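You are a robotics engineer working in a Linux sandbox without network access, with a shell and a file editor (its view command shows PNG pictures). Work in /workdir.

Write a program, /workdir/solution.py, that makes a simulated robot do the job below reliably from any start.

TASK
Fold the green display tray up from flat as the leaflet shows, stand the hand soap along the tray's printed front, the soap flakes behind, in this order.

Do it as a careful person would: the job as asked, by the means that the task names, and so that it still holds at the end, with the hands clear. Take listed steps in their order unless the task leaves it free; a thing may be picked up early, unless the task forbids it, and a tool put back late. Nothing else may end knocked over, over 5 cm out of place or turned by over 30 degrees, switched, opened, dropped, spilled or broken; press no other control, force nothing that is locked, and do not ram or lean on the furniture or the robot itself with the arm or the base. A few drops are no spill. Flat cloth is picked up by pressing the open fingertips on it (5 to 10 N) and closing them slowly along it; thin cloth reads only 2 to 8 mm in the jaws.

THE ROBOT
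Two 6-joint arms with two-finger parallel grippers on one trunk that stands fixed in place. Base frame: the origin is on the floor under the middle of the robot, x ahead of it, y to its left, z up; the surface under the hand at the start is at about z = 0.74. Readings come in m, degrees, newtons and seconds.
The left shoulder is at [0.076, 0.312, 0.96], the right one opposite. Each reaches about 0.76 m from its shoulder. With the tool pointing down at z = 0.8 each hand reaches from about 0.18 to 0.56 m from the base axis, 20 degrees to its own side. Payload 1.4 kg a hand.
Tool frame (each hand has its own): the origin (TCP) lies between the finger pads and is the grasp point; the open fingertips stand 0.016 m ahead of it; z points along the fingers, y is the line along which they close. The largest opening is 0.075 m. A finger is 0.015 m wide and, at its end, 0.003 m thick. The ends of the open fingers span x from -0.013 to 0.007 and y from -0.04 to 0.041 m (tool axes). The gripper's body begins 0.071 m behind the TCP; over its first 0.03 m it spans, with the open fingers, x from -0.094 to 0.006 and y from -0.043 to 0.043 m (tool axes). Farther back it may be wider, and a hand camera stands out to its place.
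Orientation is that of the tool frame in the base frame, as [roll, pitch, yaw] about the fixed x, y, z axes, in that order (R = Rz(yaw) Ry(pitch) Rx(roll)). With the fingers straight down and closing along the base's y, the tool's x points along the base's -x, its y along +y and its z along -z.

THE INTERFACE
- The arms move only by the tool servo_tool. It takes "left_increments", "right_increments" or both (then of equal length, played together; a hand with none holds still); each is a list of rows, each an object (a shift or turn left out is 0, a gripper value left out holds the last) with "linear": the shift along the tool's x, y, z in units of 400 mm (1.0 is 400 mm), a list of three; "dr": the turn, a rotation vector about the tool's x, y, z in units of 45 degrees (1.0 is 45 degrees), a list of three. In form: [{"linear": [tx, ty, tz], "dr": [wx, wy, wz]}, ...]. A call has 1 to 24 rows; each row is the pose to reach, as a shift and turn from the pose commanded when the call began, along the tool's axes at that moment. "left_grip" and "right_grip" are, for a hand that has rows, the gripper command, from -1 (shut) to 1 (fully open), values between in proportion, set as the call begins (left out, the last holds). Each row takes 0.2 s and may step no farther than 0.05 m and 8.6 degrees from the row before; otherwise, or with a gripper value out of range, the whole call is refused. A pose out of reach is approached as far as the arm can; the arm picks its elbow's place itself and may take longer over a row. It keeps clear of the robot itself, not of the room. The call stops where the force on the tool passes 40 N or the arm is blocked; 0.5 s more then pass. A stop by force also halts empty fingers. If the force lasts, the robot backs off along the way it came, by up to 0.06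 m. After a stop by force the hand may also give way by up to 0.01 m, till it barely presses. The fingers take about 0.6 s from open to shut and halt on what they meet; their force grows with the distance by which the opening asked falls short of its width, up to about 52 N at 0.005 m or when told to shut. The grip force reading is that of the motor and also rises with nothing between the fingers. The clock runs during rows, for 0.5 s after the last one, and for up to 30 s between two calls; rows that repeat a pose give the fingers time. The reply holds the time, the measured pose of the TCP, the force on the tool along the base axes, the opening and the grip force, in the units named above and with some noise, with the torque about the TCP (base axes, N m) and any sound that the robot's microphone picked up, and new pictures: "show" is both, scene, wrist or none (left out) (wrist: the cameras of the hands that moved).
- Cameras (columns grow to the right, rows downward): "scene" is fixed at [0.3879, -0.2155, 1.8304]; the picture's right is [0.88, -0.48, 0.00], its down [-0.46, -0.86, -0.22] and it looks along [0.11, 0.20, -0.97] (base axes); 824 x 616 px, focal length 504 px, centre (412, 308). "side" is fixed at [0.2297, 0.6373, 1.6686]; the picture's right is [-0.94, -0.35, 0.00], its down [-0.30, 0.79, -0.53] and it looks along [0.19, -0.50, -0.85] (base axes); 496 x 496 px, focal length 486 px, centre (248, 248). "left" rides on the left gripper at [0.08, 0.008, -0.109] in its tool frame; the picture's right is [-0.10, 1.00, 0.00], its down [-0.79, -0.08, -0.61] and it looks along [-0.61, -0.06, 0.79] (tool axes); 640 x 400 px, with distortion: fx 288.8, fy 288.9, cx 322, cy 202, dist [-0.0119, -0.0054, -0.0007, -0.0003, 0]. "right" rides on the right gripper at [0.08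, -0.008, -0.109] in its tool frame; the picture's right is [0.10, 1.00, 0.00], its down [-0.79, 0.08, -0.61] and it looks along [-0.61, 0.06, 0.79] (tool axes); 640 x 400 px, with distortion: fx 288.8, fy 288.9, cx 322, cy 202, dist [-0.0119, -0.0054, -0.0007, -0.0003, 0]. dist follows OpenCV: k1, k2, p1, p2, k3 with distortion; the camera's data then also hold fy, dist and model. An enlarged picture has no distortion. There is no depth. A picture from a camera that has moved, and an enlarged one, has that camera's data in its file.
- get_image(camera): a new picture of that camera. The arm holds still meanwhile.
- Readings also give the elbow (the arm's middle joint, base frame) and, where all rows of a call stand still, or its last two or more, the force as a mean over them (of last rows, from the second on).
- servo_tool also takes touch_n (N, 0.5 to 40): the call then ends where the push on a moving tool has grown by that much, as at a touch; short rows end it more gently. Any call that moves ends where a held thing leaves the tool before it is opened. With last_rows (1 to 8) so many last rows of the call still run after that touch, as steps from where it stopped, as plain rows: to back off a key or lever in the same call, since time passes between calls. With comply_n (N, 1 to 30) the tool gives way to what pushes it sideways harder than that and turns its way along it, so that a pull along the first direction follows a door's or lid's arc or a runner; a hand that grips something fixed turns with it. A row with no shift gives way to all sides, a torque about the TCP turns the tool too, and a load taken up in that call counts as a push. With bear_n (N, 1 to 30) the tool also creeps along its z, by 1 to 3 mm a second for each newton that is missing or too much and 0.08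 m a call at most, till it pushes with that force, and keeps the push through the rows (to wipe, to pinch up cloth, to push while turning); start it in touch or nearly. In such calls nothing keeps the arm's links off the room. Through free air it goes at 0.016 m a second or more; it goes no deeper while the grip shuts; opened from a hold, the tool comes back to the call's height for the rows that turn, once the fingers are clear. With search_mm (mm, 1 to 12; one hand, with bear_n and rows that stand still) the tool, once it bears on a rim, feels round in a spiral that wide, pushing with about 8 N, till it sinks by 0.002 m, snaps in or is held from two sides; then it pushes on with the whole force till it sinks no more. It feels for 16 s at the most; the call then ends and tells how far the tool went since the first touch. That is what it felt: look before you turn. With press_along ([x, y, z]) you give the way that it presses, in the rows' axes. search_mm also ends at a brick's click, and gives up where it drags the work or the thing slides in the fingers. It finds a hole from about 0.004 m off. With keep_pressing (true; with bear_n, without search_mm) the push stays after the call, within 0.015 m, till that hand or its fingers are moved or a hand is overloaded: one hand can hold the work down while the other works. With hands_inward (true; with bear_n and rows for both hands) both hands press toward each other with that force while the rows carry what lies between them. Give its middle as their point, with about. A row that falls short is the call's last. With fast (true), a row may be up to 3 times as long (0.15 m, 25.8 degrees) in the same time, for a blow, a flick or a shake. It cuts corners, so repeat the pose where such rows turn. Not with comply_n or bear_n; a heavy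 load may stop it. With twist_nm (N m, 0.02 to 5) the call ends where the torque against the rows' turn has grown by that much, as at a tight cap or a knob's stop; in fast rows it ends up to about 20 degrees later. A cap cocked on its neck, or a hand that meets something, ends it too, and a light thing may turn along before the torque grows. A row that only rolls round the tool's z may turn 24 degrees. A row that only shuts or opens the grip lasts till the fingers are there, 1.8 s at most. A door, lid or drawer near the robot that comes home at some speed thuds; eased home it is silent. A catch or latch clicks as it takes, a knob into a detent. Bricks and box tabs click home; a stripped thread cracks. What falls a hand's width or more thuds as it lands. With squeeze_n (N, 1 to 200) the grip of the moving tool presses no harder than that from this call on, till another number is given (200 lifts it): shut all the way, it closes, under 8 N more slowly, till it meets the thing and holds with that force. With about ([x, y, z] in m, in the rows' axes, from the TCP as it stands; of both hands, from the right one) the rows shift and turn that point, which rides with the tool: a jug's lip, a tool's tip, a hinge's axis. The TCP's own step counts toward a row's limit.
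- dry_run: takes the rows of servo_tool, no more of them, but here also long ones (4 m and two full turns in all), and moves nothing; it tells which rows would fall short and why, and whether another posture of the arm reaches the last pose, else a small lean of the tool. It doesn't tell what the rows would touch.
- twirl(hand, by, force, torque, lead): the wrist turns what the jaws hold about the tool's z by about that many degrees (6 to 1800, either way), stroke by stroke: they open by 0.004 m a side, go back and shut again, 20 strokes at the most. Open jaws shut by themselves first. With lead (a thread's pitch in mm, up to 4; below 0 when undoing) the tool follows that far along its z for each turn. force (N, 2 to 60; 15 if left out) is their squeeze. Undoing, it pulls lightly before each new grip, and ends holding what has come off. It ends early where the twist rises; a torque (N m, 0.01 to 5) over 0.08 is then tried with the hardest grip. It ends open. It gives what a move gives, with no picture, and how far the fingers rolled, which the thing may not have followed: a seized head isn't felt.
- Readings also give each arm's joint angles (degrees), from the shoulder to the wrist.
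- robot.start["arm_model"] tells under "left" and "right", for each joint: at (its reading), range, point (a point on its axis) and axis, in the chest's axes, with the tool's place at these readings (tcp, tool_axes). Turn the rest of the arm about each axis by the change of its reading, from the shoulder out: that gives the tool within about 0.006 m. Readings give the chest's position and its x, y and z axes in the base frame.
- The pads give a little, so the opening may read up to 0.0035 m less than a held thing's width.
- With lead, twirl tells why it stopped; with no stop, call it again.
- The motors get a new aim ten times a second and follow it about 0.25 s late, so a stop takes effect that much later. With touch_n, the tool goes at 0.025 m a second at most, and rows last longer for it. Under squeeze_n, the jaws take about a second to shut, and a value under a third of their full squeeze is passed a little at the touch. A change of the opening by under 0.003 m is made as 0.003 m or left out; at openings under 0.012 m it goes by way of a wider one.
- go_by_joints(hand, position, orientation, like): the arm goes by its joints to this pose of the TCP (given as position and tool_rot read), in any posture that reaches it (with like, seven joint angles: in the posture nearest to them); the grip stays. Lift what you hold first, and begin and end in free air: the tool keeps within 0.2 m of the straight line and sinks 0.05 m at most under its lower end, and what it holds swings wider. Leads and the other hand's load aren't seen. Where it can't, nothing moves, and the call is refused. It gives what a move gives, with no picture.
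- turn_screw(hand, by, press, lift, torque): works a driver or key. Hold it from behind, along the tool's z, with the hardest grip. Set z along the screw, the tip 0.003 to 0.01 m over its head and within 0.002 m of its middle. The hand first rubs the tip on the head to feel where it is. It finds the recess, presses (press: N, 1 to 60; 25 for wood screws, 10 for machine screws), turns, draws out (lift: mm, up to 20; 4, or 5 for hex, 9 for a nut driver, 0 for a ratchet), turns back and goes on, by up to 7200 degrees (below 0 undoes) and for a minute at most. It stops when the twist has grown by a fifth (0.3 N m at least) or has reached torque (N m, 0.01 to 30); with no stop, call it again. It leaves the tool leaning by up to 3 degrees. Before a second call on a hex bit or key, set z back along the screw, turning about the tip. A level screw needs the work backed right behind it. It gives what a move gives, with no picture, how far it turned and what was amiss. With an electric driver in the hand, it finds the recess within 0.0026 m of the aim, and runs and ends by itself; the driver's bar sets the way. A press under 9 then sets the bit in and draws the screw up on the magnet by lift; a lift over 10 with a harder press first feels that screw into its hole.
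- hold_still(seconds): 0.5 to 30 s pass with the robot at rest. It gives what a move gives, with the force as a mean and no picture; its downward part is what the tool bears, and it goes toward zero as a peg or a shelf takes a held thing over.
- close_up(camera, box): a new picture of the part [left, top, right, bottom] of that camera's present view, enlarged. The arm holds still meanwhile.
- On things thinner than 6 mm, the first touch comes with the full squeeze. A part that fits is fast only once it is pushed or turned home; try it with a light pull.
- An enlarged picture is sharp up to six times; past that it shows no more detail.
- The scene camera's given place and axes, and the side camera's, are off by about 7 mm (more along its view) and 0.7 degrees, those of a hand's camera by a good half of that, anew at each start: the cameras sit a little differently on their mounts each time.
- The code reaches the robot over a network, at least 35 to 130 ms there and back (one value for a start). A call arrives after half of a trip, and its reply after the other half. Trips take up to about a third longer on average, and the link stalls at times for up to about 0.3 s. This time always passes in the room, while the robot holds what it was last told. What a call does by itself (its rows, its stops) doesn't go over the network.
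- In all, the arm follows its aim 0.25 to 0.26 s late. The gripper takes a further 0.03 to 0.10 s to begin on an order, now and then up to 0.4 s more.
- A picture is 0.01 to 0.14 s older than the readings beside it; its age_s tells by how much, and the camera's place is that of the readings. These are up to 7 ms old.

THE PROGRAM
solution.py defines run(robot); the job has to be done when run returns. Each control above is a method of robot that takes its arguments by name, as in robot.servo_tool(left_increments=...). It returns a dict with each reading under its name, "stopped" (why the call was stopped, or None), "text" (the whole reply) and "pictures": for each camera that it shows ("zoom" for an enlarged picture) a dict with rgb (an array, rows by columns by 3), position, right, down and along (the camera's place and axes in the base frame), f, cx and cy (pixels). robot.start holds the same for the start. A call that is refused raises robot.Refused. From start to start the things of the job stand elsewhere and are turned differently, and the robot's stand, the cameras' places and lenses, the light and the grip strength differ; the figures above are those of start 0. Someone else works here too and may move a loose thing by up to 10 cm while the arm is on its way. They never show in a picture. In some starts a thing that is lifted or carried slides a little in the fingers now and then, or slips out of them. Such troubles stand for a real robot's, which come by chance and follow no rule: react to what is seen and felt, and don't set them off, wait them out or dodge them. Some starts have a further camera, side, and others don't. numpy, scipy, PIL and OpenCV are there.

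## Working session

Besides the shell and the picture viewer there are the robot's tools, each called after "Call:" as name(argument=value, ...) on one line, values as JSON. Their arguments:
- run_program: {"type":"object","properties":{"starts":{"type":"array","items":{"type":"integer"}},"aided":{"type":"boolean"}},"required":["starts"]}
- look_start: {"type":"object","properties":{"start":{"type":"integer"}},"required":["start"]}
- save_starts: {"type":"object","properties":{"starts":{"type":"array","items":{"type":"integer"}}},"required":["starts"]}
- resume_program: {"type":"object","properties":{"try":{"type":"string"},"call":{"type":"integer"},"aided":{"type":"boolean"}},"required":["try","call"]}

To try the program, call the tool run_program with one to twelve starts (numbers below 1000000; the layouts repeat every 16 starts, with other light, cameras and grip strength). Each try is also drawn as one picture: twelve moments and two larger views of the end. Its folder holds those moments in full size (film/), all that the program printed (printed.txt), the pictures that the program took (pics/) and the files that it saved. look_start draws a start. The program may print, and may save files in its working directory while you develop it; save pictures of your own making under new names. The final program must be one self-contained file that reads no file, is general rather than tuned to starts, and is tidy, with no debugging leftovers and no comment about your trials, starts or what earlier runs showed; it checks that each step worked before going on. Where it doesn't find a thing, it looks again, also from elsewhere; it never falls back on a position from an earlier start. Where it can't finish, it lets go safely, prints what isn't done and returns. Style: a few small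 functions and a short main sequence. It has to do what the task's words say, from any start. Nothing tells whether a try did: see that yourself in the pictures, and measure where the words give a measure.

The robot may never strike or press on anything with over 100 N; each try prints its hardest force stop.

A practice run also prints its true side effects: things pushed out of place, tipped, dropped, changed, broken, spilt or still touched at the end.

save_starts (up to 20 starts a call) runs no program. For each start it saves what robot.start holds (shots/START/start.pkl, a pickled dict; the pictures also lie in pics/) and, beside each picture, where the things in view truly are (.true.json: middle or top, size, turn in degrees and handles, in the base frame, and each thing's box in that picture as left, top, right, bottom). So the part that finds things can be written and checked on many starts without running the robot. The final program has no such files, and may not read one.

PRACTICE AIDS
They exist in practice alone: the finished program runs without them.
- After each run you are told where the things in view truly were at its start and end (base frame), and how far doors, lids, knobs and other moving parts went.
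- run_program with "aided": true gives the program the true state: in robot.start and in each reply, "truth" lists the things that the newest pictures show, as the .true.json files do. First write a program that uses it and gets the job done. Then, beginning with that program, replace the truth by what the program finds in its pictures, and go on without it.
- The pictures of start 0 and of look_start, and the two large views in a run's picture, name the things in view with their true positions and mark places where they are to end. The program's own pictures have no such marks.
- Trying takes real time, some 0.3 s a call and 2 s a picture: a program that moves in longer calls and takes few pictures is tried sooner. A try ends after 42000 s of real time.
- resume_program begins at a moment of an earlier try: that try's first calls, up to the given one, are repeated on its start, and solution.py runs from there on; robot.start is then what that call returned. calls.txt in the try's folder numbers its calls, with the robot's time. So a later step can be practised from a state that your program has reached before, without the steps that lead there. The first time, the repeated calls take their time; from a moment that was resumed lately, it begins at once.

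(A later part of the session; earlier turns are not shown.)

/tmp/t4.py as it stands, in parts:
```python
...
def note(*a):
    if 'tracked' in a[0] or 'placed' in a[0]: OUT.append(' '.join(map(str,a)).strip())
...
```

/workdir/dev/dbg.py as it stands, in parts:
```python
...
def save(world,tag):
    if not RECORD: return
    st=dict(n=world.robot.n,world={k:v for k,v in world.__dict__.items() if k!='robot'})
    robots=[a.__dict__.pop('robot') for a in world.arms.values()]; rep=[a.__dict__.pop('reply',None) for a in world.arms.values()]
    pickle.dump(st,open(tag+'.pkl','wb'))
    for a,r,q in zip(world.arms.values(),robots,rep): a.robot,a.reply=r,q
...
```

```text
truly, parts that move: green display tray left outer wall turns from 90 (shut) to 0 (open) degrees: 0 at the start, -0.1 to 89.9 on the way, 89.5 at the end; green display tray left wall top turns from 90 (shut) to 0 (open) degrees: 0 at the start, -0.1 to 90.2 on the way, 89 at the end; green display tray left front ear turns from 90 (shut) to 0 (open) degrees: 0 at the start, -4.1 to 172 on the way, 89.5 at the end; green display tray left inner wall turns from 90 (shut) to 0 (open) degrees: 0 at the start, -0.2 to 108.2 on the way, 90.2 at the end; green display tray left back ear turns from 90 (shut) to 0 (open) degrees: 0 at the start, -6.3 to 172 on the way, 89.5 at the end; green display tray front wall turns from 90 (shut) to 0 (open) degrees: 0 at the start, 0 to 137.6 on the way, 90.3 at the end; green display tray back wall turns from 90 (shut) to 0 (open) degrees: 0 at the start, 0 to 139.1 on the way, 89.4 at the end; green display tray right front ear turns from 90 (shut) to 0 (open) degrees: 0 at the start, -4.1 to 172 on the way, 89.5 at the end
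The tray is folded and filled.

start 223: the program ran to its end; ended at 1765 s after 795 calls; force stops 0; side effects: none; picture: runs/111_start223/film.png
truly, at the start (base frame, m): green display tray middle [0.507, 0.066, 0.741], turned -83.0 degrees; hand soap box middle [0.41, 0.359, 0.78], turned -51.0 degrees; hand soap box middle [0.72, 0.382, 0.78], turned 63.0 degrees; hand soap box middle [0.563, 0.344, 0.78], turned -78.0 degrees; soap flakes box middle [0.4, -0.234, 0.802], turned 6.0 degrees; soap flakes box middle [0.571, -0.243, 0.802], turned 60.0 degrees; green display tray right front ear middle [0.437, -0.075, 0.741], turned to 0.0 degrees (shut 90.0, open 0.0); green display tray front wall middle [0.42, 0.056, 0.741], turned to 0.0 degrees (shut 90.0, open 0.0); green display tray left front ear middle [0.405, 0.187, 0.741], turned to 0.0 degrees (shut 90.0, open 0.0); green display tray right outer wall middle [0.524, -0.068, 0.741], turned to 0.0 degrees (shut 90.0, open 0.0); green display tray right wall top middle [0.528, -0.097, 0.741], turned to 0.0 degrees (shut 90.0, open 0.0); green display tray right inner wall middle [0.531, -0.126, 0.741], turned to 0.0 degrees (shut 90.0, open 0.0); green display tray left inner wall middle [0.484, 0.259, 0.741], turned to 0.0 degrees (shut 90.0, open 0.0); green display tray left wall top middle [0.487, 0.23, 0.741], turned to 0.0 degrees (shut 90.0, open 0.0); green display tray left outer wall middle [0.491, 0.2, 0.741], turned to 0.0 degrees (shut 90.0, open 0.0); green display tray left back ear middle [0.577, 0.208, 0.741], turned to 0.0 degrees (shut 90.0, open 0.0)
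truly, at the end (base frame, m): green display tray middle [0.391, -0.014, 0.741], turned -92.0 degrees; hand soap box middle [0.359, -0.014, 0.783], turned 88.0 degrees; hand soap box middle [0.357, -0.078, 0.783], turned -92.0 degrees; hand soap box middle [0.361, 0.051, 0.783], turned 88.0 degrees; soap flakes box middle [0.424, 0.036, 0.805], turned 87.0 degrees; soap flakes box middle [0.417, -0.063, 0.805], turned 87.0 degrees; green display tray right wall top middle [0.388, -0.119, 0.794], turned to 94.7 degrees (shut 90.0, open 0.0); green display tray left wall top middle [0.394, 0.091, 0.794], turned to 89.5 degrees (shut 90.0, open 0.0); green display tray right outer wall middle [0.388, -0.122, 0.768], turned to 89.5 degrees (shut 90.0, open 0.0); green display tray right inner wall middle [0.388, -0.115, 0.768], turned to 84.5 degrees (shut 90.0, open 0.0); green display tray right back ear middle [0.423, -0.12, 0.767], turned to 89.5 degrees (shut 90.0, open 0.0); green display tray left outer wall middle [0.394, 0.095, 0.768], turned to 89.5 degrees (shut 90.0, open 0.0); green display tray left front ear middle [0.36, 0.092, 0.767], turned to 89.5 degrees (shut 90.0, open 0.0); green display tray left inner wall middle [0.394, 0.088, 0.768], turned to 89.8 degrees (shut 90.0, open 0.0); green display tray left back ear middle [0.429, 0.09, 0.767], turned to 89.5 degrees (shut 90.0, open 0.0); green display tray front wall middle [0.33, -0.012, 0.768], turned to 90.2 degrees (shut 90.0, open 0.0)
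truly, parts that move: green display tray right front ear turns from 90 (shut) to 0 (open) degrees: 0 at the start, -3.8 to 172 on the way, 89.5 at the end; green display tray front wall turns from 90 (shut) to 0 (open) degrees: 0 at the start, 0 to 137.5 on the way, 90.2 at the end; green display tray left front ear turns from 90 (shut) to 0 (open) degrees: 0 at the start, -3.8 to 165 on the way, 89.5 at the end; green display tray right outer wall turns from 90 (shut) to 0 (open) degrees: 0 at the start, -0.2 to 89.7 on the way, 89.5 at the end; green display tray right wall top turns from 90 (shut) to 0 (open) degrees: 0 at the start, -0.3 to 95 on the way, 94.7 at the end; green display tray right inner wall turns from 90 (shut) to 0 (open) degrees: 0 at the start, 0 to 97.3 on the way, 84.5 at the end; green display tray left inner wall turns from 90 (shut) to 0 (open) degrees: 0 at the start, 0 to 108.4 on the way, 89.8 at the end; green display tray left wall top turns from 90 (shut) to 0 (open) degrees: 0 at the start, -0.4 to 90.4 on the way, 89.5 at the end
The tray is folded and filled.
```

```bash
cd /workdir && python3 - <<'EOF'
from PIL import Image, ImageDraw
import glob,os
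W,H=420,330
M=Image.new('RGB',(W*4,H*3))
for i,s in enumerate(range(212,224)):
    last=max(glob.glob(f'runs/111_start{s}/pics/*left*.png'),key=lambda p:int(os.path.basename(p).split('_')[0]))
    a=Image.open(last).crop((130,0,510,300)).resize((W,H))
    ImageDraw.Draw(a).text((4,4),str(s),fill='yellow')
    M.paste(a,(i%4*W,i//4*H))
M.save('v/ends111.png')
EOF
cat runs/11[01]_start*/printed.txt | sed -E 's/in row [0-9]+ \((left|right) hand\)//; s/\(the read.*//; s/; the comm.*//' | sort | uniq -c; for k in "left the tool" "passed its limit" "caught" "not where"; do echo "$k: $(grep -l "$k" runs/11[01]_start*/printed.txt | wc -l) tries"; done
rm -rf runs/*/pics; cmp solution.py keep/final_110.py && cmp solution.py runs/111_start223/solution.py && echo same file; grep -c "truth\|note(\|open(" solution.py
```

```text
     24 The tray is folded and filled.
      3 Trouble: a box caught on the way into the tray
      1 Trouble: a box was not gripped squarely
      6 Trouble: stopped : the force on the tool passed its limit at 40 N 
      7 Trouble: stopped : the held thing left the tool
      1 Trouble: the right arm cannot reach that far
      5 Trouble: the soap is not where it was
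left the tool: 6 tries
passed its limit: 5 tries
caught: 3 tries
not where: 5 tries
same file
0
```

View /workdir/v/ends111.png

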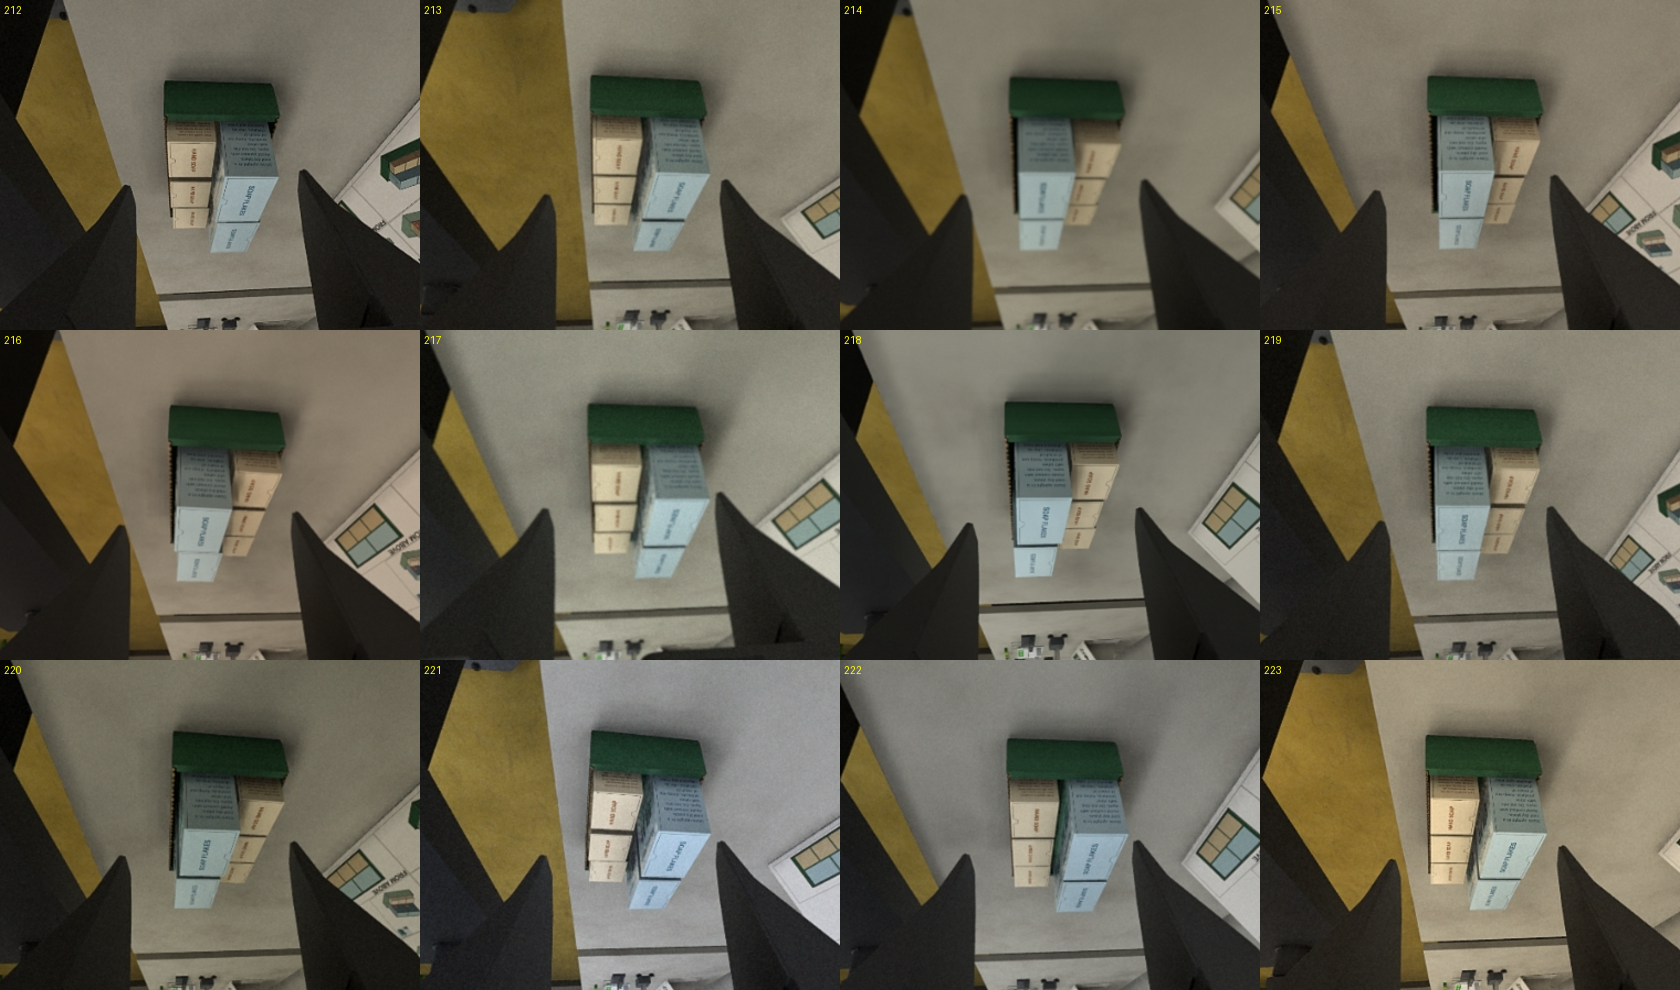

